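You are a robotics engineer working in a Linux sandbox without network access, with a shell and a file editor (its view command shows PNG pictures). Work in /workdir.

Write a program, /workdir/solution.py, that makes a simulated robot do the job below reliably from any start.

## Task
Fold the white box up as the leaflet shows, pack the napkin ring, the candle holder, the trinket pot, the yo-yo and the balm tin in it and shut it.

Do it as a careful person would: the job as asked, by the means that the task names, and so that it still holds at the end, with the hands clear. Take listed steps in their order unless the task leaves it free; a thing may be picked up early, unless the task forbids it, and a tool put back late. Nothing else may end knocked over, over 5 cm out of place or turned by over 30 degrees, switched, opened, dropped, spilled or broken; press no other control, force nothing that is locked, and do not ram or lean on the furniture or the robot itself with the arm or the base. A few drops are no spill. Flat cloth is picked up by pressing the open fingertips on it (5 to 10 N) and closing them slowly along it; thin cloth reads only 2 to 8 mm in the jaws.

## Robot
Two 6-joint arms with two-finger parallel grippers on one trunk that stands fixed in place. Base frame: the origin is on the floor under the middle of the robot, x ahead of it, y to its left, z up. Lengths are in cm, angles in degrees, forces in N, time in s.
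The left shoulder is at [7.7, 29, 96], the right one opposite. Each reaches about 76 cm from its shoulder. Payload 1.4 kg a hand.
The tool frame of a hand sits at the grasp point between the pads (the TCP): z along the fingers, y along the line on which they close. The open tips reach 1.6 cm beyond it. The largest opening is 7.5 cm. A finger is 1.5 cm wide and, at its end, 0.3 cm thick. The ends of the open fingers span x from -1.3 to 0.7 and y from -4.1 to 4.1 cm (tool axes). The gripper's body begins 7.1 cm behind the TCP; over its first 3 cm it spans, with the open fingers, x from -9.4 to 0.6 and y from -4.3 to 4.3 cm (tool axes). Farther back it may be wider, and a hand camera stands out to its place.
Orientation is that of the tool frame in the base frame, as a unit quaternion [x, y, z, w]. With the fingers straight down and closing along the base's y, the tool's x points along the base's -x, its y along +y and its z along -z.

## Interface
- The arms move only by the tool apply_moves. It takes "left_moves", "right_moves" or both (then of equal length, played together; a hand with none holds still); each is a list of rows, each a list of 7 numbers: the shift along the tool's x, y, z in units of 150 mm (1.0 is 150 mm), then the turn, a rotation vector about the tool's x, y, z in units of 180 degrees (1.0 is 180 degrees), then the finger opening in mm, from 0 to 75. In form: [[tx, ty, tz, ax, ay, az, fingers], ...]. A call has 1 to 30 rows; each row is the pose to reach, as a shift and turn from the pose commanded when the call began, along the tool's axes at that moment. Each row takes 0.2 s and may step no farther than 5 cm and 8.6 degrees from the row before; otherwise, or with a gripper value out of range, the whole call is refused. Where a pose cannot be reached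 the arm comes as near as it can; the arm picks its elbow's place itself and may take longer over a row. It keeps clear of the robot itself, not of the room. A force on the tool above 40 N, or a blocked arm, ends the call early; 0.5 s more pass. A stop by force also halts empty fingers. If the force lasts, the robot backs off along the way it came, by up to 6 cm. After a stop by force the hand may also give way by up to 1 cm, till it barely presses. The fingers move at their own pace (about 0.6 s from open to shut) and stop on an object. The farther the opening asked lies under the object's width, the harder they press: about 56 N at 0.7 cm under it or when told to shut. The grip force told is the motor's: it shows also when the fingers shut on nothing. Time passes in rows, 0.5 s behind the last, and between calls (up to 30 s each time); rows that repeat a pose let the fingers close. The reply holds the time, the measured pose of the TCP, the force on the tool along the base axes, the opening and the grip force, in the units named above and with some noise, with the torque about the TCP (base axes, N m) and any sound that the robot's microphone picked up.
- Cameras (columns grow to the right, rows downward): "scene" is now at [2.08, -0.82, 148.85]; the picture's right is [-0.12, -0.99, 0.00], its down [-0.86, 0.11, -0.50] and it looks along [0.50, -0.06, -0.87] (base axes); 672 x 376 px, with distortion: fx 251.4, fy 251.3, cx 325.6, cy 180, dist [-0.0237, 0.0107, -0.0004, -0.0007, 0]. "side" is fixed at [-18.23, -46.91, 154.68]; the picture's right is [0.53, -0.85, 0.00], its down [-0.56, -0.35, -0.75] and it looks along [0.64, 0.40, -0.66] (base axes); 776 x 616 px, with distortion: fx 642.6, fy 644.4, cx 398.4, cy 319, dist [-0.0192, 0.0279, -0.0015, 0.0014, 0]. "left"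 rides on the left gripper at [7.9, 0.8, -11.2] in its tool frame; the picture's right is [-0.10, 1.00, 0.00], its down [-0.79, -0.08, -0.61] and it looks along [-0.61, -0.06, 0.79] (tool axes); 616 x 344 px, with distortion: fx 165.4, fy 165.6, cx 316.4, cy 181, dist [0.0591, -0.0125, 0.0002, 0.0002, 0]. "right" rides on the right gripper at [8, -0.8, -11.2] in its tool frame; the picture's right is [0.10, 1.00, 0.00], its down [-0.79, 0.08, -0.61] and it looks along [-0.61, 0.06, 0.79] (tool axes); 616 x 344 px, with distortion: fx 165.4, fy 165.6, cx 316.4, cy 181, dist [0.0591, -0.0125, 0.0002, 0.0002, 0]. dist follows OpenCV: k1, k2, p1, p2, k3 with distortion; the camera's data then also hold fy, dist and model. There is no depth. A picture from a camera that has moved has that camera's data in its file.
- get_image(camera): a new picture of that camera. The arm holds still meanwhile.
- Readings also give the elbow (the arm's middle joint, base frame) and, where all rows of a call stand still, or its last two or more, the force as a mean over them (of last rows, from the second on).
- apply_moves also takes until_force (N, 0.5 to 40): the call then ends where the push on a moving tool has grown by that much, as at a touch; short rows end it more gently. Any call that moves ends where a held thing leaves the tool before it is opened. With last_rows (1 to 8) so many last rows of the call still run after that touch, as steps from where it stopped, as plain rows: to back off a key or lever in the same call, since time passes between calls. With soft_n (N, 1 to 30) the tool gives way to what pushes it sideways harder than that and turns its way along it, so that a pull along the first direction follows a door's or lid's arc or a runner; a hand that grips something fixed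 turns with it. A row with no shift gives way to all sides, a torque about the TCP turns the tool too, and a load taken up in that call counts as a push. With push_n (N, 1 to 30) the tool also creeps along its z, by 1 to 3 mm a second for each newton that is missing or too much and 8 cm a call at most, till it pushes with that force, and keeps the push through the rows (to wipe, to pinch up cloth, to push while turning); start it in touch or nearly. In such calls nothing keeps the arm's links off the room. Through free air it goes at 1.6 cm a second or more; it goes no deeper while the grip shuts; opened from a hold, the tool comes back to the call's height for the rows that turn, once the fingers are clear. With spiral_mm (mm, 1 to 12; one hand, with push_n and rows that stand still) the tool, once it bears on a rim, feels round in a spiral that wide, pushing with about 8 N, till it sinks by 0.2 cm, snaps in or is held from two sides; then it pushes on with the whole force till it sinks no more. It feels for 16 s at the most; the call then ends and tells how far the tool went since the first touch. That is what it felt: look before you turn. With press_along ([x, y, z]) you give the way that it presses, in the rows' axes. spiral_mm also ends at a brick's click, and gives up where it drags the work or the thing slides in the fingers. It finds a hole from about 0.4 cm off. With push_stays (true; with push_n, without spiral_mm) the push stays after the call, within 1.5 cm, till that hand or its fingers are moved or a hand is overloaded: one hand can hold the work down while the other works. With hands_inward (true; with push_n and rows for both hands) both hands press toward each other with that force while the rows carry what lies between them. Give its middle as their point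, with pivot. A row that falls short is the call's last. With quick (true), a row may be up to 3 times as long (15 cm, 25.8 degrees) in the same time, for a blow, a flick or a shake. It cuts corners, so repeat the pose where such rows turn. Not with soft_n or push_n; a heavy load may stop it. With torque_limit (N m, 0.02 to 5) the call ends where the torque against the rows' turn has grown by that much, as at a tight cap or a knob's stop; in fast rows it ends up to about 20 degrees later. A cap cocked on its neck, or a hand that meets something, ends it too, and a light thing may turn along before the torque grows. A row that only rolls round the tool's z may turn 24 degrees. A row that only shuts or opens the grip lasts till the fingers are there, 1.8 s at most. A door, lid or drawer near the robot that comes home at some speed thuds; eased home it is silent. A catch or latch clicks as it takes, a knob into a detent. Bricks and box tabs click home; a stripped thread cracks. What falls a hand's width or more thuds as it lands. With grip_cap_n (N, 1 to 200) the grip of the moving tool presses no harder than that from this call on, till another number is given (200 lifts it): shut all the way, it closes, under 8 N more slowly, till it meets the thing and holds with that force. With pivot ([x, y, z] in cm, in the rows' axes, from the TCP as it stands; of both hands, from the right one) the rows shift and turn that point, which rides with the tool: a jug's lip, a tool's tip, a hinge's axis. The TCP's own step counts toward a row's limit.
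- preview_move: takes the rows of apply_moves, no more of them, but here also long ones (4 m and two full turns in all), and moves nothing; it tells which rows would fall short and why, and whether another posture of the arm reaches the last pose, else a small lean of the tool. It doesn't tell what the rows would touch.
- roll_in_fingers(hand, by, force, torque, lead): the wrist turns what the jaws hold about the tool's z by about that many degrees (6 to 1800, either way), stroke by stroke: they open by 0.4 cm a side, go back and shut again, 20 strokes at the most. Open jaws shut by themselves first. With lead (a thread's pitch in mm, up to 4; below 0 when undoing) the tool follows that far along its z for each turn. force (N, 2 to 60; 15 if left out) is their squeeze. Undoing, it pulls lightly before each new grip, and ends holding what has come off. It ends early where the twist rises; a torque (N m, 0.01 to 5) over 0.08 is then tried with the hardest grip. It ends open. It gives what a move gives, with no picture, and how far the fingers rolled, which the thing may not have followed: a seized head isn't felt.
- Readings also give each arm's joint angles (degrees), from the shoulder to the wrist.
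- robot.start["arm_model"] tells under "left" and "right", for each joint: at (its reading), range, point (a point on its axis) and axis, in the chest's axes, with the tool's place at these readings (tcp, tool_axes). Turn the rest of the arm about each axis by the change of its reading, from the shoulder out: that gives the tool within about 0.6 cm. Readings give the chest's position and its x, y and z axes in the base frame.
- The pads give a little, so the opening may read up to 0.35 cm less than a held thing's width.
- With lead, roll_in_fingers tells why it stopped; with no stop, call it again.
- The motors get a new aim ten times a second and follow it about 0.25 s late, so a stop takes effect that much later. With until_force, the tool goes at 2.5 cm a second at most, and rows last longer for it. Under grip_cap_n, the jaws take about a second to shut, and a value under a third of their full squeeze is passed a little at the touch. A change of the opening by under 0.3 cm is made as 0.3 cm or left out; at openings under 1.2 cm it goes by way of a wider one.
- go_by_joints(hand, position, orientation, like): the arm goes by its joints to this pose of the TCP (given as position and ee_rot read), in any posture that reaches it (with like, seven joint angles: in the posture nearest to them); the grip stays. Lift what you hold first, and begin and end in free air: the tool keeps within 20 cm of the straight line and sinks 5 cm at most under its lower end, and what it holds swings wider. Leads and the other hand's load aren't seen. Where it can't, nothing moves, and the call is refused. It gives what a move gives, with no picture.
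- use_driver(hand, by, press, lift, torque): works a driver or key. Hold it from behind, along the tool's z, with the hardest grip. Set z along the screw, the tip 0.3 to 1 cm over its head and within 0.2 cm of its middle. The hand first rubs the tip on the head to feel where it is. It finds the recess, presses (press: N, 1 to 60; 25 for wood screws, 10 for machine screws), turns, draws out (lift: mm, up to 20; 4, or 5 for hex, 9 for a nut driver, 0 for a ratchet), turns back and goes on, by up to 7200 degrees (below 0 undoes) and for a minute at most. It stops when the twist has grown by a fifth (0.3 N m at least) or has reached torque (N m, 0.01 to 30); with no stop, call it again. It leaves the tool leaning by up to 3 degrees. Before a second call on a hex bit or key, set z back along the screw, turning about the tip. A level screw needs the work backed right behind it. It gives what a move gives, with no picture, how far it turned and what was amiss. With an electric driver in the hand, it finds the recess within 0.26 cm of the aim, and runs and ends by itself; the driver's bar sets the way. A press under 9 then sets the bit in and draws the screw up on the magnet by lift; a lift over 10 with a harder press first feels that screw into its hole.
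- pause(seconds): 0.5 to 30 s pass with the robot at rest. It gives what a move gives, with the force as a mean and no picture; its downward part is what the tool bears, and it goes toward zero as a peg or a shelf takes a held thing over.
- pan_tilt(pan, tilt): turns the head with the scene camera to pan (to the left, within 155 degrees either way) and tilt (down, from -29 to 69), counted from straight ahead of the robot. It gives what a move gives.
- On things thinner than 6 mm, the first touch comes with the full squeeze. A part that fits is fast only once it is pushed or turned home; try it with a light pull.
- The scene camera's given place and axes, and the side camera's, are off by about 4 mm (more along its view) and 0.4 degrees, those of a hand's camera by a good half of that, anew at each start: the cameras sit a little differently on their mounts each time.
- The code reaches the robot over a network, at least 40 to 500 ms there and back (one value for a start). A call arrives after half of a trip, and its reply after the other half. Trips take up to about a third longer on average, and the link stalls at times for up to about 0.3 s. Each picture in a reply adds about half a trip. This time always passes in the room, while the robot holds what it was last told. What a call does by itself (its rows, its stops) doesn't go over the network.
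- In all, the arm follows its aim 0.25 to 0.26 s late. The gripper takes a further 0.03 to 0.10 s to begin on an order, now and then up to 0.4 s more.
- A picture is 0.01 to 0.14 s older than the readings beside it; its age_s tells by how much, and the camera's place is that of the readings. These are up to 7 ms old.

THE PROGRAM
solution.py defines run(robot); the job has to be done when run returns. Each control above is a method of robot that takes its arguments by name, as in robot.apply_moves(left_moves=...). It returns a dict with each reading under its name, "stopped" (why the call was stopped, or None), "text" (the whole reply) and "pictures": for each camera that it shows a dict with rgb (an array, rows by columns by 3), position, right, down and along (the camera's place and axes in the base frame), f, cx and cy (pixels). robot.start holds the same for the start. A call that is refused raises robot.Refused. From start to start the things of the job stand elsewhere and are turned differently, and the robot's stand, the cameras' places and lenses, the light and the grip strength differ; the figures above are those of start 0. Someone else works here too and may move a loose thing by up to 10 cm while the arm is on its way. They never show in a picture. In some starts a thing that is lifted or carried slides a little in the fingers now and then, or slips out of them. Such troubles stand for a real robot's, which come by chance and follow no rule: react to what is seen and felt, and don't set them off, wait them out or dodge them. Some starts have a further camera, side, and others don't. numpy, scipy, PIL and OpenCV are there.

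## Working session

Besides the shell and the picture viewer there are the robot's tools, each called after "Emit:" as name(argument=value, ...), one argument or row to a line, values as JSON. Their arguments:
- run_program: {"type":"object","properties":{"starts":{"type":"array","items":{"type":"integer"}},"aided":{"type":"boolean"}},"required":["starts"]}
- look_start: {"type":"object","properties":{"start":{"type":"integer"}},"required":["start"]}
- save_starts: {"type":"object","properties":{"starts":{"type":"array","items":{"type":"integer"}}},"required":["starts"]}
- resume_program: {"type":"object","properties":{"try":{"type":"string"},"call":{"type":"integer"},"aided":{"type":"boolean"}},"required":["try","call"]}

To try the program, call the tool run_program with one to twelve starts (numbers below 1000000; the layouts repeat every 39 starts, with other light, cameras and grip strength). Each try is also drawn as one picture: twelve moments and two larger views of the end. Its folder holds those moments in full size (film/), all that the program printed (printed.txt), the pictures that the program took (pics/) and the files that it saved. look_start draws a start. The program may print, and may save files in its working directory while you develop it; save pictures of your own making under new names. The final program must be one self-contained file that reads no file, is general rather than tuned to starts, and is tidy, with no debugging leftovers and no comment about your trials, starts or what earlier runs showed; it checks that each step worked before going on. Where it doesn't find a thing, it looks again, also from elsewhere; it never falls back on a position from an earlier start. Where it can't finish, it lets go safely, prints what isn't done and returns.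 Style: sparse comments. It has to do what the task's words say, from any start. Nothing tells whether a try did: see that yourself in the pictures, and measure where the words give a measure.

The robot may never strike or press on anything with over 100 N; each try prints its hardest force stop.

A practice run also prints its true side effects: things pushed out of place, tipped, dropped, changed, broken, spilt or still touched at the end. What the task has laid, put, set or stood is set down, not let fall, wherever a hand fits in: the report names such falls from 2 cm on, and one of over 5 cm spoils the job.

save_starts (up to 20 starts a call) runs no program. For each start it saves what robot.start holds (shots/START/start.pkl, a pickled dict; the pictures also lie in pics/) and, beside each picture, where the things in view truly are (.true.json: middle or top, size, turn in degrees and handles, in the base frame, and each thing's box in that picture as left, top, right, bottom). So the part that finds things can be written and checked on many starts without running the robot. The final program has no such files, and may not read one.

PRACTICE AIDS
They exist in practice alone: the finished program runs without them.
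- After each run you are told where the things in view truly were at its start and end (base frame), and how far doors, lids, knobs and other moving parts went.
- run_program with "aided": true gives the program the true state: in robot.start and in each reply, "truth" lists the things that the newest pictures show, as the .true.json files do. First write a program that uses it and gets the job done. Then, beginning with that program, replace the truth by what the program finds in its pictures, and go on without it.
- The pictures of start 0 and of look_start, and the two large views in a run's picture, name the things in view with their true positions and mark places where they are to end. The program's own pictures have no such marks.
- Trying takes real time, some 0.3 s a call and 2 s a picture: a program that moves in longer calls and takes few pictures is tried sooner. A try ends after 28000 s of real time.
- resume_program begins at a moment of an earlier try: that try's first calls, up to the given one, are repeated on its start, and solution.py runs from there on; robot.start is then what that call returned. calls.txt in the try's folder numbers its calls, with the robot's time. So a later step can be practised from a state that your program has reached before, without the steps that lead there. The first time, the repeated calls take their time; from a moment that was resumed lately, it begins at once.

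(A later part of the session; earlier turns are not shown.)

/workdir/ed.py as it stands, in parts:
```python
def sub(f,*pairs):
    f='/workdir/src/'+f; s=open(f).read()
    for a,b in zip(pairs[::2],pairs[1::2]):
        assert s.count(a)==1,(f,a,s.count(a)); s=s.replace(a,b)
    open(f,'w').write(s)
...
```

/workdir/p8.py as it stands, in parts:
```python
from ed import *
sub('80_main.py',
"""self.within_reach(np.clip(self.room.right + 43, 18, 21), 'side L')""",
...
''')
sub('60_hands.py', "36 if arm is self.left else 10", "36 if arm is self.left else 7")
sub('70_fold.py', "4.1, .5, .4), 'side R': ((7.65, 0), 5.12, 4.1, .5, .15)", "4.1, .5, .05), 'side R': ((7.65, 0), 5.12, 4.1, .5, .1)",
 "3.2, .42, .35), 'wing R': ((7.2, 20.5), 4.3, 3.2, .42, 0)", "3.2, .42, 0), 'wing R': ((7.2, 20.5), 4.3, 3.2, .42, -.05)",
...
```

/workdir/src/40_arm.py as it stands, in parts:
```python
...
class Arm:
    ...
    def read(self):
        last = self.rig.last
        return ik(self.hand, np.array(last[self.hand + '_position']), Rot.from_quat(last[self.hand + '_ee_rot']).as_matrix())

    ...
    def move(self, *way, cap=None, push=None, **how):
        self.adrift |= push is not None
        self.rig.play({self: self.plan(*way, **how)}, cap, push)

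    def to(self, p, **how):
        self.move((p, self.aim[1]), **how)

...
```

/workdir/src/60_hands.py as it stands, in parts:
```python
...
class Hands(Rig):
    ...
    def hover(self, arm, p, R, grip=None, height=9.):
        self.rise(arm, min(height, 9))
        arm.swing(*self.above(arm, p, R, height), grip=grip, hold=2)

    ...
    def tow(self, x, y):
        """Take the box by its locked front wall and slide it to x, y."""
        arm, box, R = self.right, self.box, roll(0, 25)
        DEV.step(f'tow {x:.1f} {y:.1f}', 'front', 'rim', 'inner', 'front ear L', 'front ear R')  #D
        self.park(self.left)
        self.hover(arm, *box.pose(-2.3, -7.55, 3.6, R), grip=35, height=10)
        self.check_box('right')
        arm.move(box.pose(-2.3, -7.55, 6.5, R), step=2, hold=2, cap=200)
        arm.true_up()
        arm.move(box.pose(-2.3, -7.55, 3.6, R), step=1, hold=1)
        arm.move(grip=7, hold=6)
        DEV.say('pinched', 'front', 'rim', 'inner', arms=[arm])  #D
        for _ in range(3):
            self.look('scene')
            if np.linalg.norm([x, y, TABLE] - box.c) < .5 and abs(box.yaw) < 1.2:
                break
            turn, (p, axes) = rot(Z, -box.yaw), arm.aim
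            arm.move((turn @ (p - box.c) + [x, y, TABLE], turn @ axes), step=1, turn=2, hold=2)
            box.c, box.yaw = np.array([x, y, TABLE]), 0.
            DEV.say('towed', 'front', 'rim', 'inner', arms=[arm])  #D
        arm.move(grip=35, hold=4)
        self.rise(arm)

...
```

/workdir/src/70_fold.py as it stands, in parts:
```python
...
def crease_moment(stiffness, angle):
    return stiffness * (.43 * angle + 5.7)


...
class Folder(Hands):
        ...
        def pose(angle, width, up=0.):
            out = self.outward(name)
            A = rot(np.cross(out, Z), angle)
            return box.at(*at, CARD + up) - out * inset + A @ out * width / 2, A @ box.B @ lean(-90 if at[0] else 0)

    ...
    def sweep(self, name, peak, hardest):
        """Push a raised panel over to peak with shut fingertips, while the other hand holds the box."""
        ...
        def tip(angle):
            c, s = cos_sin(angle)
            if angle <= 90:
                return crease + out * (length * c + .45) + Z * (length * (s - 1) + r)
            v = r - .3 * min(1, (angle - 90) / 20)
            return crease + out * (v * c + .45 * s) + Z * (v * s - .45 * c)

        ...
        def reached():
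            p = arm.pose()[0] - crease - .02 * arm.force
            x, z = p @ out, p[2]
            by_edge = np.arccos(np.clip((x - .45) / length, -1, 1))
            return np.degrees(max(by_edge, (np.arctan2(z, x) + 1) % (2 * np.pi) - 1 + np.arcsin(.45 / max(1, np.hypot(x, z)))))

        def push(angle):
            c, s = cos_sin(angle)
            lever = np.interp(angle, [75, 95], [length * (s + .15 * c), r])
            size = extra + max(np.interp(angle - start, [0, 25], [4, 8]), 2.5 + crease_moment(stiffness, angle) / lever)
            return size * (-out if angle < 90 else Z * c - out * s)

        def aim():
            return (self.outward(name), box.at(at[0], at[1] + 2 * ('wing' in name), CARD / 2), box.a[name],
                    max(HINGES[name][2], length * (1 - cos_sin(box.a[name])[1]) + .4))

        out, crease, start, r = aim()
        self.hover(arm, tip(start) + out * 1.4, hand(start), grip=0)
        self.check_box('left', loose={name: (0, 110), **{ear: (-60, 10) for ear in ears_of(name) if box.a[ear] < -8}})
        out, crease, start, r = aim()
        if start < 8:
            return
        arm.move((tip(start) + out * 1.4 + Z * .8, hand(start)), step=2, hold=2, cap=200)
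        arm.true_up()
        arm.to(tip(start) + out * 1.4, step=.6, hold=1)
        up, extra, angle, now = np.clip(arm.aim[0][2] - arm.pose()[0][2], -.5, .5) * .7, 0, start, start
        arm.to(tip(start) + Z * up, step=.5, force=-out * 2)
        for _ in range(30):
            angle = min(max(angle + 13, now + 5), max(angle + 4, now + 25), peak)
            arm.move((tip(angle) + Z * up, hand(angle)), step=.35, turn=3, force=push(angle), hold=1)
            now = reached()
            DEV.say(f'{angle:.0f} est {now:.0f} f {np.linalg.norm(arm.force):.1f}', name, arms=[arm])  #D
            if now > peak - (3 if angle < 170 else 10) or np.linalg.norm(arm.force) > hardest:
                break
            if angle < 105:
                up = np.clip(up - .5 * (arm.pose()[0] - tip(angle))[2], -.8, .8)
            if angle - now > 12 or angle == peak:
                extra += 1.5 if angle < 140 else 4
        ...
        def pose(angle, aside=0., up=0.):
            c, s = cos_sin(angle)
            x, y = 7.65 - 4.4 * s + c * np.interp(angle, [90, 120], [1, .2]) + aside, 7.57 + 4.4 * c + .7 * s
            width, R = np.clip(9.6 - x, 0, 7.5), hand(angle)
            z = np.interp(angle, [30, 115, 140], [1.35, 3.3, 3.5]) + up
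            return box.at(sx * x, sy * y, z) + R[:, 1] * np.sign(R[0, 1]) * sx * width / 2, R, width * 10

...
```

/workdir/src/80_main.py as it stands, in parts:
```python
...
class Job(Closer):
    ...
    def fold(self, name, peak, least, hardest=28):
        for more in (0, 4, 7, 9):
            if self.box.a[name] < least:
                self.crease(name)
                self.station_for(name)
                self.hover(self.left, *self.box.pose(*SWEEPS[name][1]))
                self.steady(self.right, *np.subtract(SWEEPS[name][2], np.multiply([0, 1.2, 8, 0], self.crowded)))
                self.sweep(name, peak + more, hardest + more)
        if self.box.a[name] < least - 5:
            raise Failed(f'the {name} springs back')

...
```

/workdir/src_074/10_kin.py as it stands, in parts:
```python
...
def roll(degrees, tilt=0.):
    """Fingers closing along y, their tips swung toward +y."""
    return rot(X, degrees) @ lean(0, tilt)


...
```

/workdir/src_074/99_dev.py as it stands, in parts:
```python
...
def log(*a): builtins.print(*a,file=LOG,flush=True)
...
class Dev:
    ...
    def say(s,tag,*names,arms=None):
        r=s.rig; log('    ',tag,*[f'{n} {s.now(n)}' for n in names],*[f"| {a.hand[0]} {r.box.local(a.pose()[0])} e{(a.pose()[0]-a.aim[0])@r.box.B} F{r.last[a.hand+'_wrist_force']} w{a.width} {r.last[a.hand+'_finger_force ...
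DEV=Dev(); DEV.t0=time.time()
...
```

```bash
cd /workdir && cat > t32.py <<'EOF'
import glob,re,sys,collections
R=collections.defaultdict(list)
for f in sorted(glob.glob('runs/07[1-9]_*/log.txt')+glob.glob('runs/0[89]*_*/log.txt')):
    L=open(f).read().split('\n== ')
    for s in L:
        m=re.match(r'sweep (\w+ ?[LR]?) #',s)
        if not m: continue
        n=m.group(1).strip()
        looks=re.findall(r'look l.*?err \[\s*(\S+)\s+(\S+)\s*\].*?\| '+n+r' (\S+) \((\S+)\)',s)
        if len(looks)<2: R[n].append((f[5:-8],looks and looks[0],'cut')); continue
        R[n].append((f[5:-8],looks[0],float(looks[-1][3])))
for n,v in R.items():
    ok=[x for x in v if x[2]!='cut' and x[2]>(80 if n!='flap' else 40)]
    print(n,len(v),'ok',len(ok),'start angles ok',sorted(round(float(x[1][3])) for x in ok))
    print('   err x', sorted(round(float(x[1][0]),1) for x in ok))
    for x in v:
        if x not in ok: print('    ',x)
EOF
python3 t32.py
```

```text
side L 56 ok 0 start angles ok []
   err x []
     ('071_start25', [], 'cut')
     ('071_start26', ('-0.34', '-0.07', '83', '83.1'), 'cut')
     ('071_start27', ('-0.59', '-0.27', '87', '86.9'), 'cut')
     ('071_start28', [], 'cut')
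     ('071_start29', ('-0.36', '-0.3', '84', '83.6'), 'cut')
     ('071_start30', [], 'cut')
     ('071_start31', ('-0.04', '-0.28', '87', '87.1'), 'cut')
     ('071_start33', ('-0.42', '1.42', '91', '91.5'), 'cut')
     ('071_start35', [], 'cut')
     ('071_start37', ('-0.79', '0.19', '86', '86.1'), 'cut')
     ('071_start38', [], 'cut')
     ('072_start41', ('-0.83', '-0.25', '84', '84.9'), 'cut')
     ('072_start42', ('-0.26', '0.28', '85', '85.5'), 'cut')
     ('072_start45', ('-0.42', '-0.22', '88', '88.0'), 'cut')
     ('072_start46', ('-0.32', '-0.16', '90', '89.8'), 'cut')
     ('072_start47', ('-0.76', '-0.18', '87', '86.8'), 'cut')
     ('072_start51', ('-0.36', '0.55', '85', '85.7'), 'cut')
     ('072_start54', ('-0.41', '-0.97', '89', '89.3'), 'cut')
     ('072_start60', [], 'cut')
     ('072_start60', [], 'cut')
     ('072_start61', ('-1.43', '0.13', '84', '84.6'), 'cut')
     ('072_start63', ('-0.33', '-0.04', '85', '85.1'), 'cut')
     ('072_start73', [], 'cut')
     ('072_start83', ('-0.99', '0.21', '86', '85.5'), 'cut')
     ('073_start103', ('-0.5', '1.11', '85', '85.4'), 'cut')
     ('073_start110', ('-1.04', '0.24', '82', '82.2'), 'cut')
     ('073_start111', [], 'cut')
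     ('073_start80', ('-0.7', '-0.5', '86', '86.1'), 'cut')
     ('073_start93', ('-0.42', '-1.', '83', '83.6'), 'cut')
     ('074_start118', [], 'cut')
     ('074_start124', ('-0.07', '0.2', '86', '86.4'), 'cut')
     ('074_start126', ('-0.02', '0.06', '84', '84.3'), 'cut')
     ('074_start127', ('-0.14', '0.21', '88', '88.7'), 'cut')
     ('074_start130', ('-0.09', '-0.05', '89', '89.3'), 'cut')
     ('074_start132', [], 'cut')
     ('074_start132', ('-0.07', '0.16', '87', '87.1'), 'cut')
     ('074_start135', [], 'cut')
     ('074_start138', [], 'cut')
     ('074_start142', ('-0.07', '0.29', '88', '88.3'), 'cut')
     ('074_start149', ('-0.17', '0.25', '84', '84.4'), 'cut')
     ('074_start151', ('0.3', '0.26', '86', '86.9'), 'cut')
     ('074_start153', ('0.04', '0.17', '87', '86.6'), 'cut')
     ('075_start157', ('-0.21', '0.11', '92', '91.7'), 'cut')
     ('075_start158', [], 'cut')
     ('075_start160', ('-0.2', '0.1', '85', '85.0'), 'cut')
     ('075_start163', ('-0.06', '0.15', '93', '92.7'), 'cut')
     ('075_start168', ('0.02', '0.2', '82', '82.2'), 'cut')
     ('075_start171', [], 'cut')
     ('075_start171', ('-0.03', '0.11', '81', '81.0'), 'cut')
     ('075_start171', ('0.', '-0.02', '88', '87.8'), 'cut')
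     ('075_start174', [], 'cut')
     ('075_start180', ('-0.25', '0.12', '83', '82.6'), 'cut')
     ('075_start181', ('-0.24', '0.1', '88', '87.9'), 'cut')
     ('075_start186', [], 'cut')
     ('075_start188', [], 'cut')
     ('075_start190', [], 'cut')
side R 68 ok 0 start angles ok []
   err x []
     ('071_start25', ('-0.15', '1.', '89', '89.4'), 'cut')
     ('071_start26', ('-0.02', '-0.25', '90', '89.7'), 'cut')
     ('071_start27', ('-0.41', '-0.43', '88', '88.1'), 'cut')
     ('071_start28', ('-0.48', '0.04', '91', '90.7'), 'cut')
     ('071_start29', ('-0.19', '-0.44', '90', '89.6'), 'cut')
     ('071_start30', ('1.14', '-0.65', '88', '88.2'), 'cut')
     ('071_start31', ('0.14', '-0.45', '91', '90.7'), 'cut')
     ('071_start33', ('-0.23', '1.28', '92', '91.5'), 'cut')
     ('071_start35', ('0.2', '0.19', '89', '89.5'), 'cut')
     ('071_start37', ('-0.57', '-0.09', '91', '90.9'), 'cut')
     ('071_start38', ('-0.15', '-0.9', '90', '90.4'), 'cut')
     ('072_start41', ('-0.71', '-0.35', '89', '89.1'), 'cut')
     ('072_start42', ('-0.', '0.21', '89', '88.8'), 'cut')
     ('072_start45', ('-0.26', '-0.4', '90', '89.5'), 'cut')
     ('072_start46', ('-0.07', '-0.09', '89', '89.0'), 'cut')
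     ('072_start47', ('-0.54', '-0.3', '88', '88.1'), 'cut')
     ('072_start51', ('-0.23', '0.57', '90', '89.4'), 'cut')
     ('072_start54', ('-0.32', '-0.86', '88', '88.5'), 'cut')
     ('072_start60', ('1.03', '-0.55', '89', '89.3'), 'cut')
     ('072_start61', ('-1.14', '-0.01', '87', '87.0'), 'cut')
     ('072_start63', ('-0.04', '-0.25', '90', '90.5'), 'cut')
     ('072_start73', [], 'cut')
     ('072_start73', [], 'cut')
     ('072_start73', [], 'cut')
     ('072_start73', [], 'cut')
     ('072_start73', [], 'cut')
     ('072_start73', [], 'cut')
     ('072_start83', ('-0.72', '0.17', '89', '88.8'), 'cut')
     ('073_start103', ('-0.28', '1.06', '89', '88.7'), 'cut')
     ('073_start110', ('-0.77', '0.3', '88', '87.4'), 'cut')
     ('073_start111', ('-0.35', '1.31', '89', '88.6'), 'cut')
     ('073_start80', ('-0.54', '-0.51', '89', '89.2'), 'cut')
     ('073_start93', ('-0.31', '-0.99', '90', '89.9'), 'cut')
     ('074_start118', ('0.27', '0.04', '89', '89.6'), 'cut')
     ('074_start124', ('0.12', '-0.05', '91', '91.3'), 'cut')
     ('074_start126', ('0.29', '0.07', '89', '89.4'), 'cut')
     ('074_start127', ('0.06', '0.07', '89', '88.8'), 'cut')
     ('074_start130', ('0.06', '-0.03', '89', '89.1'), 'cut')
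     ('074_start132', ('0.03', '-0.', '89', '89.6'), 'cut')
     ('074_start135', ('0.2', '-0.08', '11', '16.8'), 'cut')
     ('074_start135', ('0.36', '-0.09', '28', '31.0'), 'cut')
     ('074_start135', ('0.26', '-0.08', '94', '93.6'), 'cut')
     ('074_start138', ('0.16', '-0.12', '89', '89.1'), 'cut')
     ('074_start142', ('0.03', '0.08', '89', '89.4'), 'cut')
     ('074_start149', ('0.14', '0.2', '88', '88.0'), 'cut')
     ('074_start151', [], 'cut')
     ('074_start151', ('0.31', '0.17', '91', '91.0'), 'cut')
     ('074_start153', ('0.22', '0.01', '91', '90.5'), 'cut')
     ('075_start157', ('-0.03', '0.09', '91', '91.0'), 'cut')
     ('075_start158', ('0.12', '-0.17', '89', '88.6'), 'cut')
     ('075_start160', ('-0.08', '-0.08', '90', '89.8'), 'cut')
     ('075_start163', ('0.12', '0.04', '90', '89.4'), 'cut')
     ('075_start168', ('0.15', '-0.03', '88', '88.1'), 'cut')
     ('075_start171', ('0.14', '-0.05', '88', '87.9'), 'cut')
     ('075_start174', ('0.27', '-0.16', '17', '21.1'), 'cut')
     ('075_start174', ('0.26', '-0.14', '16', '21.0'), 'cut')
     ('075_start174', ('0.33', '-0.12', '17', '20.9'), 'cut')
     ('075_start174', ('0.3', '-0.17', '17', '21.1'), 'cut')
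     ('075_start174', ('0.12', '-0.13', '33', '35.1'), 'cut')
     ('075_start174', ('0.18', '-0.19', '33', '34.6'), 'cut')
     ('075_start174', ('0.26', '-0.18', '93', '92.8'), 'cut')
     ('075_start180', ('-0.', '-0.02', '90', '89.5'), 'cut')
     ('075_start181', ('-0.1', '0.06', '90', '90.4'), 'cut')
     ('075_start186', ('0.18', '0.05', '19', '23.4'), 'cut')
     ('075_start186', ('0.31', '-0.01', '91', '91.4'), 'cut')
     ('075_start188', ('0.09', '0.05', '89', '88.7'), 'cut')
     ('075_start190', [], 'cut')
     ('075_start190', ('0.18', '0.19', '92', '91.4'), 'cut')
wing L 52 ok 41 start angles ok [18, 18, 18, 19, 19, 19, 19, 19, 19, 19, 20, 20, 20, 20, 20, 20, 20, 20, 20, 20, 20, 20, 21, 21, 23, 24, 24, 24, 24, 24, 24, 25, 25, 25, 25, 25, 25, 25, 25, 26, 29]
   err x [-1.3, -1.2, -0.9, -0.9, -0.8, -0.7, -0.7, -0.7, -0.6, -0.6, -0.6, -0.5, -0.4, -0.3, -0.3, -0.2, -0.2, -0.2, -0.1, -0.1, -0.1, -0.1, -0.1, -0.1, -0.1, -0.1, -0.1, -0.1, -0.1, 0.0, -0.0, 0.0, -0.0, 0.0, 0.1, 0.1, 0.1, 0.2, 0.2, 0.2, 0.5]
     ('071_start27', ('-0.76', '-0.25', '92', '93.0'), 'cut')
     ('071_start30', ('0.37', '-0.65', '93', '93.7'), 'cut')
     ('072_start83', ('-0.75', '0.34', '93', '94.0'), 'cut')
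     ('073_start93', [], 'cut')
     ('073_start93', ('-1.09', '-0.96', '92', '92.6'), 'cut')
     ('074_start118', ('-0.1', '0.28', '96', '96.4'), 'cut')
     ('074_start138', ('-0.06', '0.07', '92', '92.8'), 'cut')
     ('075_start158', ('0.01', '0.12', '92', '92.9'), 'cut')
     ('075_start188', ('-0.07', '0.27', '86', '86.5'), 'cut')
     ('075_start188', ('-0.06', '0.24', '92', '92.2'), 'cut')
     ('075_start190', ('0.02', '0.21', '95', '95.8'), 'cut')
wing R 57 ok 50 start angles ok [15, 15, 15, 16, 16, 16, 16, 16, 17, 18, 19, 19, 19, 19, 19, 19, 19, 19, 19, 19, 19, 19, 19, 19, 20, 20, 20, 20, 20, 20, 20, 20, 20, 20, 20, 20, 20, 20, 20, 20, 20, 24, 25, 25, 25, 25, 25, 26, 27, 30]
   err x [-1.2, -0.9, -0.9, -0.8, -0.7, -0.5, -0.5, -0.5, -0.5, -0.4, -0.4, -0.4, -0.3, -0.2, -0.1, -0.1, 0.0, 0.0, -0.0, 0.0, 0.1, 0.1, 0.1, 0.1, 0.1, 0.1, 0.1, 0.1, 0.1, 0.1, 0.1, 0.1, 0.1, 0.2, 0.2, 0.2, 0.2, 0.2, 0.2, 0.3, 0.4, 0.4, 0.4, 0.4, 0.4, 0.5, 0.6, 0.6, 0.7, 0.9]
     ('071_start30', ('0.59', '-0.68', '14', '15.7'), 20.2)
     ('072_start47', ('-0.46', '-0.07', '14', '15.1'), 20.1)
     ('072_start83', ('-0.45', '0.25', '13', '14.9'), 20.0)
     ('074_start135', ('0.58', '0.02', '18', '19.3'), 29.5)
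     ('074_start135', ('0.62', '0.01', '29', '29.5'), 29.7)
     ('075_start186', ('0.62', '0.1', '19', '19.9'), 17.5)
     ('075_start186', ('0.35', '0.16', '21', '22.4'), 24.9)
flap 50 ok 50 start angles ok [18, 19, 19, 19, 19, 19, 19, 19, 19, 19, 19, 19, 19, 19, 19, 19, 19, 19, 19, 19, 19, 19, 19, 19, 19, 19, 19, 19, 19, 19, 20, 20, 20, 20, 20, 20, 20, 20, 20, 20, 20, 20, 20, 20, 20, 20, 20, 20, 20, 25]
   err x [-1.2, -1.0, -1.0, -0.8, -0.8, -0.8, -0.6, -0.5, -0.5, -0.5, -0.4, -0.4, -0.3, -0.3, -0.2, -0.1, -0.1, 0.0, -0.0, 0.0, 0.0, -0.0, 0.0, 0.1, 0.1, 0.1, 0.1, 0.1, 0.1, 0.1, 0.1, 0.1, 0.1, 0.1, 0.1, 0.1, 0.2, 0.2, 0.2, 0.2, 0.2, 0.3, 0.3, 0.3, 0.3, 0.4, 0.4, 0.5, 0.5, 0.8]
```

```bash
cd /workdir && cat t14.py | head -40; awk '/== sweep side R/{f=1} /== ear/{f=0} f' runs/075_start174/log.txt | cut -c1-150 | awk '/== sweep/{k=0} {k++} k<=9 || /==|look|FAIL/' | grep -v scan | head -90
```

```text
from vs import *
import sys
run=sys.argv[1]; a,b=int(sys.argv[2]),int(sys.argv[3])
tape=pickle.load(open(f'/workdir/runs/{run}/tape.pkl','rb')); S=pickle.load(open(f'/workdir/runs/{run}/shots.pkl','rb'))
s=[x for x in S if x['n']<=a][-1]; box=Box(); box.c,box.yaw,box.a=s['box']; E={h:e for h,q,e,w in s['arms']}
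for i in range(a,min(b,len(tape))):
    name,kw,r=tape[i]
    if name=='get_image':
        T={t['name']:t for t in r.get('truth',[])}
        print(i,name,kw,[(k,T[k].get('now'),T[k]['centre']) for k in T if k in('white box','white box lid','white box back wall')]); continue
    o=[]
    for h in ('left','right'):
        q=ik(h,np.array(r[h+'_position']),Rot.from_quat(r[h+'_ee_rot']).as_matrix()); p,R=fk(h,q+E[h][:6]); o+= [h[0],box.local(p+R@TIP+E[h][6:9]).round(1),r[h+'_wrist_force'],r[h+'_width']]
    T={t['name']:t for t in r.get('truth',[])}
    print(i,name,[k[0]+str(len(v)) for k,v in kw.items() if k.endswith('moves')],*o,r.get('stopped'),r.get('heard'),[(k[9:],T[k].get('now'),T[k]['centre']) for k in T if k in('white box','white box lid','white box back wall')])
== sweep side R #177 t=346 real=427
  poor look ('left',) 0.98 41 [0.04 0.08 0.55]
   #180 look s l 0.97/186 moved 0.15 [40.1 17.5] -1.6 err [ 0.1 -0. ] 0.4 | side R 12 (16.8)
     25 est 28 f 6.1 side R 25.8 | l [12.49 -0.07  1.22] e[-0.26 -0.07 -0.4 ] F[11.5, 0.4, -1.3] w0.0 46.2 
     38 est 61 f 8.0 side R 21.1 | l [10.43  0.14  2.38] e[-1.72  0.14 -0.44] F[7.4, -1.6, -0.6] w0.0 45.7 
     66 est 69 f 6.5 side R 21.1 | l [ 9.83 -0.01  3.9 ] e[-0.35 -0.01 -0.59] F[1.2, 0.4, -2.0] w0.0 45.8 
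     79 est 81 f 6.5 side R 21.1 | l [ 8.77 -0.12  4.47] e[-0.31 -0.12 -0.52] F[2.0, -0.5, -1.1] w0.0 46.3 
     92 est 93 f 6.5 side R 21.1 | l [ 7.72 -0.03  4.64] e[-0.23 -0.03 -0.45] F[6.9, 0.1, -1.1] w0.0 46.0 
   #197 look l 0.99/100 moved 0.36 [40.37 17.54] -2.0 err [ 0.27 -0.16] 0.0 | side R 17 (21.1) | front ear R 2 (0.0) | back ear R 1 (0.2)
== sweep side R #198 t=384 real=476
  poor look ('left',) 0.98 40 [0.03 0.05 0.43]
   #201 look s l 0.98/196 moved 0.24 [40.21 17.67] -1.8 err [ 0.11 -0.03] 0.2 | side R 18 (21.1)
     31 est 29 f 6.1 side R 28.7 | l [12.47  0.03  1.62] e[-0.01  0.03 -0.27] F[-4.2, 0.6, 0.4] w0.0 45.9 
     44 est 55 f 8.0 side R 21.0 | l [10.85  0.08  2.09] e[-0.92  0.08 -0.8 ] F[6.9, -0.2, -1.8] w0.0 45.8 
     60 est 65 f 6.5 side R 21.0 | l [10.16  0.05  3.46] e[-0.47  0.05 -0.62] F[2.0, -1.0, -1.9] w0.0 46.1 
     73 est 77 f 6.5 side R 21.0 | l [9.11 0.   4.04] e[-0.45  0.   -0.55] F[0.7, 0.3, -3.0] w0.0 45.6 
     86 est 89 f 6.5 side R 21.0 | l [8.04 0.02 4.3 ] e[-0.38  0.02 -0.5 ] F[1.9, 0.2, -2.1] w0.0 45.5 
   #219 look l 0.99/99 moved 0.35 [40.46 17.66] -2.2 err [ 0.26 -0.14] -0.2 | side R 16 (21.0) | front ear R 3 (0.0) | back ear R 1 (0.1)
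== sweep side R #220 t=423 real=530
  poor look ('left',) 0.98 41 [0.03 0.05 0.42]
   #223 look s l 0.98/196 moved 0.27 [40.33 17.84] -2.0 err [ 0.13 -0.06] -0.0 | side R 17 (21.0)
     30 est 28 f 6.1 side R 28.4 | l [12.49 -0.07  1.56] e[-0.04 -0.07 -0.12] F[-7.0, 0.6, 0.2] w0.0 46.6 
     43 est 54 f 8.0 side R 21.0 | l [10.95  0.1   1.89] e[-0.9   0.1  -0.79] F[8.3, -0.7, -1.8] w0.0 45.9 
     59 est 61 f 6.5 side R 20.9 | l [10.48  0.05  3.75] e[-0.25  0.05 -0.2 ] F[-6.2, 0.6, 0.1] w0.0 46.0 
     72 est 74 f 6.5 side R 20.9 | l [9.36 0.07 3.9 ] e[-0.32  0.07 -0.41] F[0.0, 0.3, -1.1] w0.0 46.4 
     85 est 88 f 6.5 side R 20.9 | l [8.15 0.02 4.23] e[-0.4   0.02 -0.36] F[8.8, 0.4, -1.5] w0.0 46.8 
   #241 look l 0.99/100 moved 0.36 [40.63 17.88] -2.2 err [ 0.33 -0.12] -0.2 | side R 17 (20.9) | front ear R 2 (0.0) | back ear R 1 (0.1)
== sweep side R #242 t=462 real=581
  poor look ('left',) 0.98 42 [0.03 0.05 0.42]
   #245 look s l 0.97/194 moved 0.23 [40.43 17.98] -2.2 err [ 0.13 -0.02] -0.2 | side R 17 (20.9)
     30 est 27 f 6.1 side R 27.5 | l [12.56 -0.08  1.62] e[ 0.03 -0.08  0.01] F[-1.3, -0.8, 0.8] w0.0 46.2 
     43 est 55 f 8.0 side R 21.1 | l [10.91  0.08  2.35] e[-0.93  0.08 -0.23] F[7.4, -0.4, -1.2] w0.0 45.1 
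     60 est 64 f 6.5 side R 21.1 | l [10.22  0.05  3.48] e[-0.47  0.05 -0.16] F[-4.8, 0.7, -0.3] w0.0 46.3 
     73 est 76 f 6.5 side R 21.1 | l [9.22 0.09 3.77] e[-0.42  0.09 -0.37] F[5.6, -0.8, -1.4] w0.0 46.2 
     86 est 88 f 6.5 side R 21.1 | l [8.19 0.02 4.19] e[-0.31  0.02 -0.29] F[9.2, -0.6, -2.2] w0.0 45.8 
   #263 look l 0.99/100 moved 0.36 [40.7  17.93] -2.5 err [ 0.3  -0.17] -0.5 | side R 17 (21.1) | front ear R 2 (0.0) | back ear R 1 (0.1)
  FAILED Failed('the side R springs back')
   #271 look s 0.99/289 moved 0.41 [40.34 17.88] -2.4 err [ 0.04 -0.02] 0.6 | side R 12 (21.0)
== pry side R #271 t=516 real=651
   #273 look l 0.96/170 moved 0.49 [39.9  18.02] -2.2 err [-0.4   0.12] 0.8
   #282 look l 0.80/144 moved 1.61 [38.3  18.23] -2.2 err [-2.5   0.93] 0.8
  poor look ('left',) 0.04 7 [0.18 0.16 2.37]
  poor look ('scene', 'left') 0.12 41 [0.02 0.01 0.32]
   #292 look s l 0.99/352 moved 0.06 [41.72 16.75] -3.2 err [ 0.12 -0.05] -0.2
== drag 39.0 18.0 #301 t=578 real=723
   #304 look l 0.95/172 moved 0.30 [41.62 16.94] -3.5 err [0.22 0.14] 0.5
   #311 look s l 0.98/349 moved 0.65 [46.78 18.09] -1.6 err [0.08 0.09] 0.4
  poor look ('scene', 'left') 0.22 62 [0.01 0.   0.07]
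   #315 look s l 0.88/264 moved 0.20 [50.45 18.31] -0.7 err [0.15 0.11] 0.3
  FAILED Blocked('the left arm cannot reach [57. 24. 77.]')
   #322 look s 0.99/288 moved 1.50 [49.14 18.69] -0.2 err [0.04 0.09] -0.2 | side R 16 (25.5)
== drag 39.0 18.0 #322 t=613 real=765
   #324 look l 0.97/263 moved 0.27 [49.38 18.68] -0.1 err [0.28 0.08] -0.1
   #331 look s l 0.80/315 moved 1.17 [42.52 18.22] -1.9 err [ 0.02 -0.08] 0.1
   #336 look s l 0.88/353 moved 0.64 [38.08 17.86] -2.8 err [-0.02 -0.04] 0.2
   #343 look s l 0.95/405 moved 0.08 [38.93 17.93] -2.8 err [0.03 0.03] 0.2
== steady right -3.0 -2.5 #348 t=657 real=818
   #350 look r 0.98/154 moved 0.29 [38.79 18.15] -2.9 err [-0.11  0.25] 0.1
== sweep side R #353 t=668 real=830
  poor look ('left',) 0.97 57 [0.02 0.09 0.34]
   #356 look s l 0.93/175 moved 0.44 [39.16 17.99] -2.8 err [ 0.16 -0.11] 0.2 | side R 20 (25.4)
     33 est 37 f 6.1 side R 34.3 | l [12.08  0.03  1.77] e[-0.32  0.03 -0.12] F[-6.1, 0.3, 1.1] w0.0 46.2 
     46 est 34 f 8.0 side R 35.9 | l [12.24 -0.05  2.77] e[ 0.57 -0.05 -0.09] F[-0.9, 0.8, 2.8] w0.0 46.2 
     59 est 35 f 9.5 side R 36.7 | l [12.19 -0.04  2.93] e[ 1.42 -0.04 -0.64] F[8.7, 1.3, -0.5] w0.0 46.0 
     63 est 41 f 11.0 side R 42.1 | l [11.79  0.01  3.31] e[ 1.33  0.01 -0.73] F[4.9, -0.3, -0.4] w0.0 46.1 
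     67 est 46 f 12.5 side R 47.0 | l [11.43  0.01  3.63] e[ 1.3   0.01 -0.74] F[11.2, 0.4, 0.3] w0.0 45.9 
   #374 look l 0.91/107 moved 0.20 [39.22 18.07] -3.2 err [ 0.12 -0.13] -0.2 | side R 33 (35.1) | front ear R 1 (0.1) | back ear R 1 (0.7)
== sweep side R #375 t=704 real=879
  poor look ('left',) 0.97 38 [0.05 0.1  0.47]
   #378 look s l 0.95/176 moved 0.22 [39.11 18.23] -3.1 err [0.01 0.03] -0.1 | side R 32 (35.1)
     45 est 57 f 6.1 side R 34.7 | l [10.78  0.09  2.94] e[-0.91  0.09  0.24] F[-2.0, 1.4, 0.5] w0.0 45.9 
     62 est 67 f 6.5 side R 34.7 | l [9.96 0.02 3.11] e[-0.56  0.02 -0.37] F[0.1, 0.6, -1.5] w0.0 46.2 
     75 est 79 f 6.5 side R 34.6 | l [8.98 0.07 3.93] e[-0.46  0.07 -0.24] F[0.9, -0.3, -0.2] w0.0 46.1 
     88 est 93 f 6.5 side R 34.6 | l [7.78 0.04 4.17] e[-0.51  0.04 -0.25] F[2.7, 0.8, -1.5] w0.0 45.8 
     101 est 111 f 7.0 side R 34.6 | l [6.47 0.11 4.08] e[-0.88  0.11 -0.23] F[7.8, -0.2, -2.2] w0.0 45.8 
   #394 look l 0.98/99 moved 0.34 [39.38 18.21] -3.4 err [ 0.18 -0.19] -0.4 | side R 33 (34.6) | front ear R 1 (0.0) | back ear R 1 (0.6)
== sweep side R #395 t=739 real=924
  poor look ('left',) 0.98 39 [0.04 0.09 0.5 ]
   #398 look s l 0.95/175 moved 0.26 [39.21 18.38] -3.3 err [ 0.01 -0.02] -0.3 | side R 29 (34.6)
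     42 est 35 f 6.1 side R 33.7 | l [12.19 -0.02  2.67] e[ 0.31 -0.02  0.  ] F[5.0, 0.2, 3.6] w0.0 46.2 
     55 est 33 f 8.0 side R 32.7 | l [12.51 -0.08  2.82] e[ 1.5  -0.08 -0.57] F[6.2, 1.0, 0.5] w0.0 45.3 
     59 est 37 f 9.5 side R 37.3 | l [12.2  -0.08  3.14] e[ 1.49 -0.08 -0.71] F[8.5, -1.0, 0.5] w0.0 46.1 
     63 est 42 f 11.0 side R 42.9 | l [11.8  -0.03  3.52] e[ 1.41 -0.03 -0.69] F[11.0, -0.9, 0.9] w0.0 46.2 
     67 est 46 f 12.5 side R 46.4 | l [11.53 -0.05  3.72] e[ 1.46 -0.05 -0.73] F[9.4, 0.0, 2.3] w0.0 45.9 
   #423 look l 0.99/101 moved 0.34 [39.46 18.42] -3.7 err [ 0.26 -0.18] 0.3 | side R 93 (92.8) | front ear R -40 (-40.2) | back ear R -40 (-40.1)
== steady right 0 -5.5 #424 t=788 real=988
   #428 look r 0.95/208 moved 0.57 [39.15 18.77] -3.3 err [-0.05  0.17] 0.7
```

```bash
cd /workdir && python3 t14.py 075_start168 221 228 | cut -c1-150;  python3 t14.py 075_start163 188 194 | cut -c1-150; python3 t14.py 075_start163 198 204 | cut -c1-150; awk '/== pack trinket/{f=1} f' runs/075_start171/log.txt | grep "==\|FAIL\|look\|towed" | cut -c1-130 | head -60
```

```text
221 get_image {'camera': 'left'} [('white box', None, [39.1, 17.8, 74.1]), ('white box back wall', 0.0, [38.8, 28.2, 74.2])]
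222 apply_moves ['l6'] l [-10.6   0.1   1.2] [-0.7, -0.1, 1.8] 6.26 r [-13.6 -63.4  24. ] [0.4, 0.1, 0.3] 7.48 None None [('', None, [39.1, 17.8, 74.1
223 apply_moves ['l3'] l [-10.6   0.1   0.1] [-1.0, -0.4, 4.9] 6.26 r [-13.6 -63.4  24. ] [-0.7, 0.3, 0.5] 7.48 None None [('', None, [39.1, 17.8, 74.
224 apply_moves ['l3'] l [-11.1   0.1  -0.2] [2.5, -0.3, 25.8] 6.21 r [-13.6 -63.4  24. ] [-1.0, -0.1, -0.8] 7.48 None None [('', None, [39.1, 17.8, 7
225 apply_moves ['l9'] l [-10.6   0.    0. ] [0.6, -1.5, 6.5] 4.93 r [-13.6 -63.4  24. ] [0.6, 0.6, -0.3] 7.48 stopped in row 6 (left hand): the force
226 apply_moves ['l2'] l [-10.5   0.1   0. ] [0.6, -1.3, 5.9] 4.93 r [-13.6 -63.4  24. ] [-0.9, 0.7, -0.5] 7.48 None None [('', None, [38.9, 17.8, 74.
227 apply_moves ['l5'] l [-11.    0.3   0. ] [-2.9, -0.6, 7.6] 7.48 r [-13.6 -63.4  24. ] [-0.4, 0.8, -0.4] 7.48 None None [('', None, [39.6, 18.0, 74
188 get_image {'camera': 'left'} [('white box', None, [38.9, 20.4, 74.1]), ('white box back wall', 0.1, [38.5, 30.8, 74.2])]
189 apply_moves ['l6'] l [-10.8  -0.    1.2] [0.9, 1.0, 2.1] 6.29 r [-14.  -66.   23.8] [0.7, -0.4, 0.3] 7.49 None None [('', None, [38.9, 20.4, 74.1]
190 apply_moves ['l3'] l [-10.8  -0.1   0. ] [0.3, 0.5, 3.0] 6.29 r [-14.  -66.   23.8] [0.0, -0.4, -0.1] 7.49 None None [('', None, [38.9, 20.4, 74.1
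191 apply_moves ['l3'] l [-11.   -0.1  -0.3] [-1.4, 0.0, 23.5] 6.29 r [-14.  -66.   23.8] [-0.2, 0.1, 0.1] 7.49 None None [('', None, [38.9, 20.4, 74.
192 apply_moves ['l9'] l [-10.5  -0.1  -0.2] [0.1, -1.1, 18.4] 5.16 r [-14.  -66.   23.8] [0.2, -0.6, 0.6] 7.49 None None [('', None, [38.8, 20.3, 74.
193 apply_moves ['l9'] l [-10.3  -0.1   0.8] [-1.2, -1.6, 18.2] 5.09 r [-14.  -66.   23.8] [-0.2, -0.3, 0.9] 7.49 None None [('', None, [38.8, 20.3, 7
198 get_image {'camera': 'left'} [('white box', None, [38.4, 20.2, 74.1]), ('white box back wall', 0.0, [38.0, 30.7, 74.2])]
199 apply_moves ['l6'] l [-11.6  -0.1   1.1] [-0.3, 0.6, 1.6] 6.29 r [-14.3 -65.8  23.8] [0.4, 0.2, 0.2] 7.49 None None [('', None, [38.4, 20.2, 74.1]
200 apply_moves ['l3'] l [-11.6  -0.1   0.1] [0.4, -0.4, 3.0] 6.29 r [-14.3 -65.8  23.8] [0.5, 1.1, -1.0] 7.49 None None [('', None, [38.4, 20.2, 74.1
201 apply_moves ['l3'] l [-11.8  -0.1  -0.2] [-1.1, -1.0, 22.4] 6.29 r [-14.4 -65.9  23.8] [3.2, -1.2, 1.8] 7.49 None None [('', None, [38.4, 20.2, 74
202 apply_moves ['l9'] l [-11.   -0.1  -0. ] [-0.3, -0.5, 7.1] 4.73 r [-14.4 -65.9  23.8] [0.6, -0.9, 0.8] 7.49 stopped in row 6 (left hand): the forc
203 apply_moves ['l2'] l [-11.2   0.    0. ] [-2.0, -2.1, 9.8] 4.22 r [-14.4 -65.9  23.8] [0.2, -0.9, -0.5] 7.49 None None [('', None, [38.3, 20.2, 74
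== pack trinket pot #605 t=942 real=1210
   #613 look r 0.98/133 moved 0.16 [39.29  8.14] -0.1 err [ 0.19 -0.06] -0.1
== tow 37.2 -1.5 #613 t=955 real=1226
   #615 look r 0.84/216 moved 0.31 [39.11  8.27] 0.3 err [0.01 0.07] 0.3
   #619 look s 0.99/211 moved 0.26 [39.31  8.27] 0.5 err [0.21 0.07] 0.5
     towed front 89.5 rim 87.0 inner 93.5 | r [-2.37 -7.36  3.6 ] e[0.17 0.17 0.  ] F[3.7, 4.7, -0.4] w0.89 33.7 
   #621 look s 0.99/235 moved 0.40 [37.33 -1.15] -0.1 err [0.23 0.05] -0.1
== pry flap #625 t=973 real=1250
   #627 look l 0.92/195 moved 0.34 [37.24 -0.91] -0.5 err [0.14 0.29] -0.5
== tow 34.7 -1.5 #636 t=993 real=1276
   #640 look r 0.91/208 moved 0.44 [37.23 -1.3 ] -0.3 err [ 0.13 -0.3 ] -0.3
   #644 look s 0.99/233 moved 0.28 [37.28 -1.21] 0.4 err [0.18 0.09] 0.4
  FAILED Blocked('right hand out of reach, approached as far as the arm can')
   #654 look s 0.99/277 moved 1.89 [35.54 -1.54] -0.1 err [0.24 0.16] -0.1
== tow 34.7 -1.5 #654 t=1017 real=1307
   #656 look r 0.81/183 moved 0.44 [35.33 -1.86] -0.3 err [ 0.03 -0.16] -0.3
   #660 look s 0.98/219 moved 0.33 [35.5 -1.8] 0.3 err [0.2 0.1] 0.3
  FAILED Blocked('right hand out of reach, approached as far as the arm can')
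   #670 look s 0.99/282 moved 0.02 [35.49 -1.8 ] 0.3 err [0.19 0.1 ] 0.3
== pry wing R #670 t=1038 real=1335
   #673 look l 0.96/171 moved 0.24 [35.37 -1.67] -0.0 err [0.07 0.23] -0.0
== tow 37.2 -1.5 #682 t=1060 real=1391
   #686 look r 0.80/188 moved 0.52 [35.38 -2.12] -0.3 err [ 0.08 -0.22] -0.3
   #690 look s 0.98/223 moved 0.36 [35.51 -1.95] 0.3 err [0.21 0.15] 0.3
     towed front 89.6 rim 82.1 inner 98.3 | r [-2.61 -7.7   3.59] e[-0.11  0.   -0.01] F[-3.2, -3.4, 0.7] w0.89 32.4 
   #692 look s 0.99/227 moved 0.24 [37.   -1.47] 0.2 err [0.2  0.13] 0.2
== pry wing L #696 t=1082 real=1457
   #698 look l 0.96/160 moved 0.34 [36.77 -1.41] -0.2 err [-0.03  0.19] -0.2
== steady right 3.0 17.0 #709 t=1106 real=1505
   #711 look r 0.93/110 moved 0.17 [36.73 -1.46] 0.2 err [0.03 0.14] 0.2
== sweep wing L #714 t=1115 real=1514
   #716 look l 0.87/77 moved 0.12 [36.68 -1.39] 0.0 err [-0.02  0.21] 0.0 | wing L 18 (19.4)
   #735 look l 0.89/125 moved 0.13 [36.58 -1.37] -0.1 err [-0.12  0.13] -0.1 | wing L 90 (90.4)
== tow 34.7 -1.5 #735 t=1144 real=1556
   #740 look r 0.88/228 moved 0.53 [36.91 -1.79] -0.1 err [ 0.11 -0.29] -0.1
   #744 look s 0.97/240 moved 0.31 [36.92 -1.63] 0.5 err [0.22 0.17] 0.5
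  FAILED Blocked('right hand out of reach, approached as far as the arm can')
   #754 look s 0.98/288 moved 1.49 [35.6  -1.69] -0.2 err [0.2  0.11] -0.2
== tow 34.7 -1.5 #754 t=1171 real=1590
   #756 look r 0.76/197 moved 0.55 [35.49 -2.11] -0.6 err [ 0.09 -0.31] -0.6
   #760 look s 0.95/232 moved 0.41 [35.56 -1.93] 0.2 err [0.26 0.07] 0.2
  FAILED Blocked('right hand out of reach, approached as far as the arm can')
   #770 look s 0.95/285 moved 0.03 [35.57 -1.93] 0.1 err [0.17 0.07] 0.1
== tow 34.7 -1.5 #770 t=1192 real=1616
   #772 look r 0.76/192 moved 0.42 [35.39 -2.24] -0.1 err [-0.01 -0.24] -0.1
   #776 look s 0.94/221 moved 0.33 [35.55 -2.08] 0.3 err [0.15 0.12] 0.3
  FAILED Blocked('right hand out of reach, approached as far as the arm can')
   #786 look s 0.95/282 moved 0.17 [35.47 -2.14] 0.0 err [0.17 0.06] 0.0
== steady right -4.0 16.0 #788 t=1218 real=1651
   #790 look r 0.91/118 moved 0.33 [35.19 -2.03] -0.1 err [-0.11  0.17] -0.1
== sweep wing R #793 t=1227 real=1662
   #795 look l 0.83/72 moved 0.38 [35.51 -2.13] 0.1 err [0.21 0.07] 0.1 | wing R 17 (18.9)
   #814 look l 0.78/122 moved 0.33 [35.31 -2.05] -0.4 err [0.01 0.15] -0.4 | wing R 92 (92.0)
== tow 37.2 -1.5 #814 t=1256 real=1709
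   #819 look r 0.75/203 moved 0.28 [35.33 -2.33] -0.3 err [ 0.03 -0.13] -0.3
   #823 look s 0.94/228 moved 0.37 [35.47 -2.13] 0.2 err [0.17 0.17] 0.2
     towed front 89.7 rim 76.6 inner 103.7 | r [-2.5  -7.79  3.61] e[ 0.01 -0.06  0.01] F[-3.2, -1.9, 0.0] w0.89 20.5 
   #825 look s 0.97/240 moved 0.16 [37.11 -1.52] 0.2 err [0.21 0.18] 0.2
== steady right -4.0 16.0 #828 t=1278 real=1739
   #830 look r 0.91/118 moved 0.28 [36.86 -1.43] 0.3 err [-0.04  0.27] 0.3
```

```bash
cd /workdir && cat > p9.py <<'EOF'
from ed import *
sub('70_fold.py',
"size = extra + max(np.interp(angle - start, [0, 25], [4, 8]), 2.5 + crease_moment(stiffness, angle) / lever)",
"size = extra + max(np.interp(angle - start, [0, 25, 45], least), 2.5 + crease_moment(stiffness, angle) / lever)",
"""        out, crease, start, r = aim()
        if start < 8:
            return
""", """        out, crease, start, r = aim()
        if start < 8:
            return
        # only friction lifts the edge at first, and the stretched arm's own friction eats much of a pull
        least = (11, 11, 8) if out[0] > .5 else (4, 8, 8)
""",
"""        arm.to(tip(start) + Z * up, step=.5, force=-out * 2)
""", """        arm.to(tip(start) + Z * up, step=.5, force=-out * 2)
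        arm.move(force=push(start), hold=2)
        DEV.say(f'{angle:.0f} est {reached():.0f} f {np.linalg.norm(arm.force):.1f}', name, arms=[arm])  #D
""")
sub('80_main.py', """        for more in (0, 4, 7, 9):
""", """        more = 0
        for _ in range(5):
""", """                self.sweep(name, peak + more, hardest + more)
""", """                self.sweep(name, peak + more, hardest + more)
                more += 3.5 * (self.box.a[name] > .7 * least)
""")
sub('60_hands.py', """        arm, box, R = self.right, self.box, roll(0, 25)
""", """        arm, box, R = self.right, self.box, roll(0, 25)
        at = np.clip(36.7 - min(x, box.c[0]), -2.3, 2.3), -7.55
""", "self.hover(arm, *box.pose(-2.3, -7.55, 3.6, R)", "self.hover(arm, *box.pose(*at, 3.6, R)",
"arm.move(box.pose(-2.3, -7.55, 6.5, R)", "arm.move(box.pose(*at, 6.5, R)",
"arm.move(box.pose(-2.3, -7.55, 3.6, R)", "arm.move(box.pose(*at, 3.6, R)")
EOF
python3 p9.py && ./build.sh && D=a ERR=own ONLY=tow timeout 500 python3 dry3.py 15 21 18; python3 -c "
for l in (18,30,15,34): print(l,[n for n in range(1000,1200) if n%39==l])"
```

```text
  tow 37.6 -1.5          box 0.8(r side L)
15 y 18.0 tows 6 dry ok, t= 1279 shifts 3 drags 9
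21 y 18.0 tows 2 dry ok, t= 1068 shifts 4 drags 2
18 y 18.0 tows 2 dry ok, t= 919 shifts 0 drags 1
18 [1032, 1071, 1110, 1149, 1188]
30 [1005, 1044, 1083, 1122, 1161]
15 [1029, 1068, 1107, 1146, 1185]
34 [1009, 1048, 1087, 1126, 1165]
```

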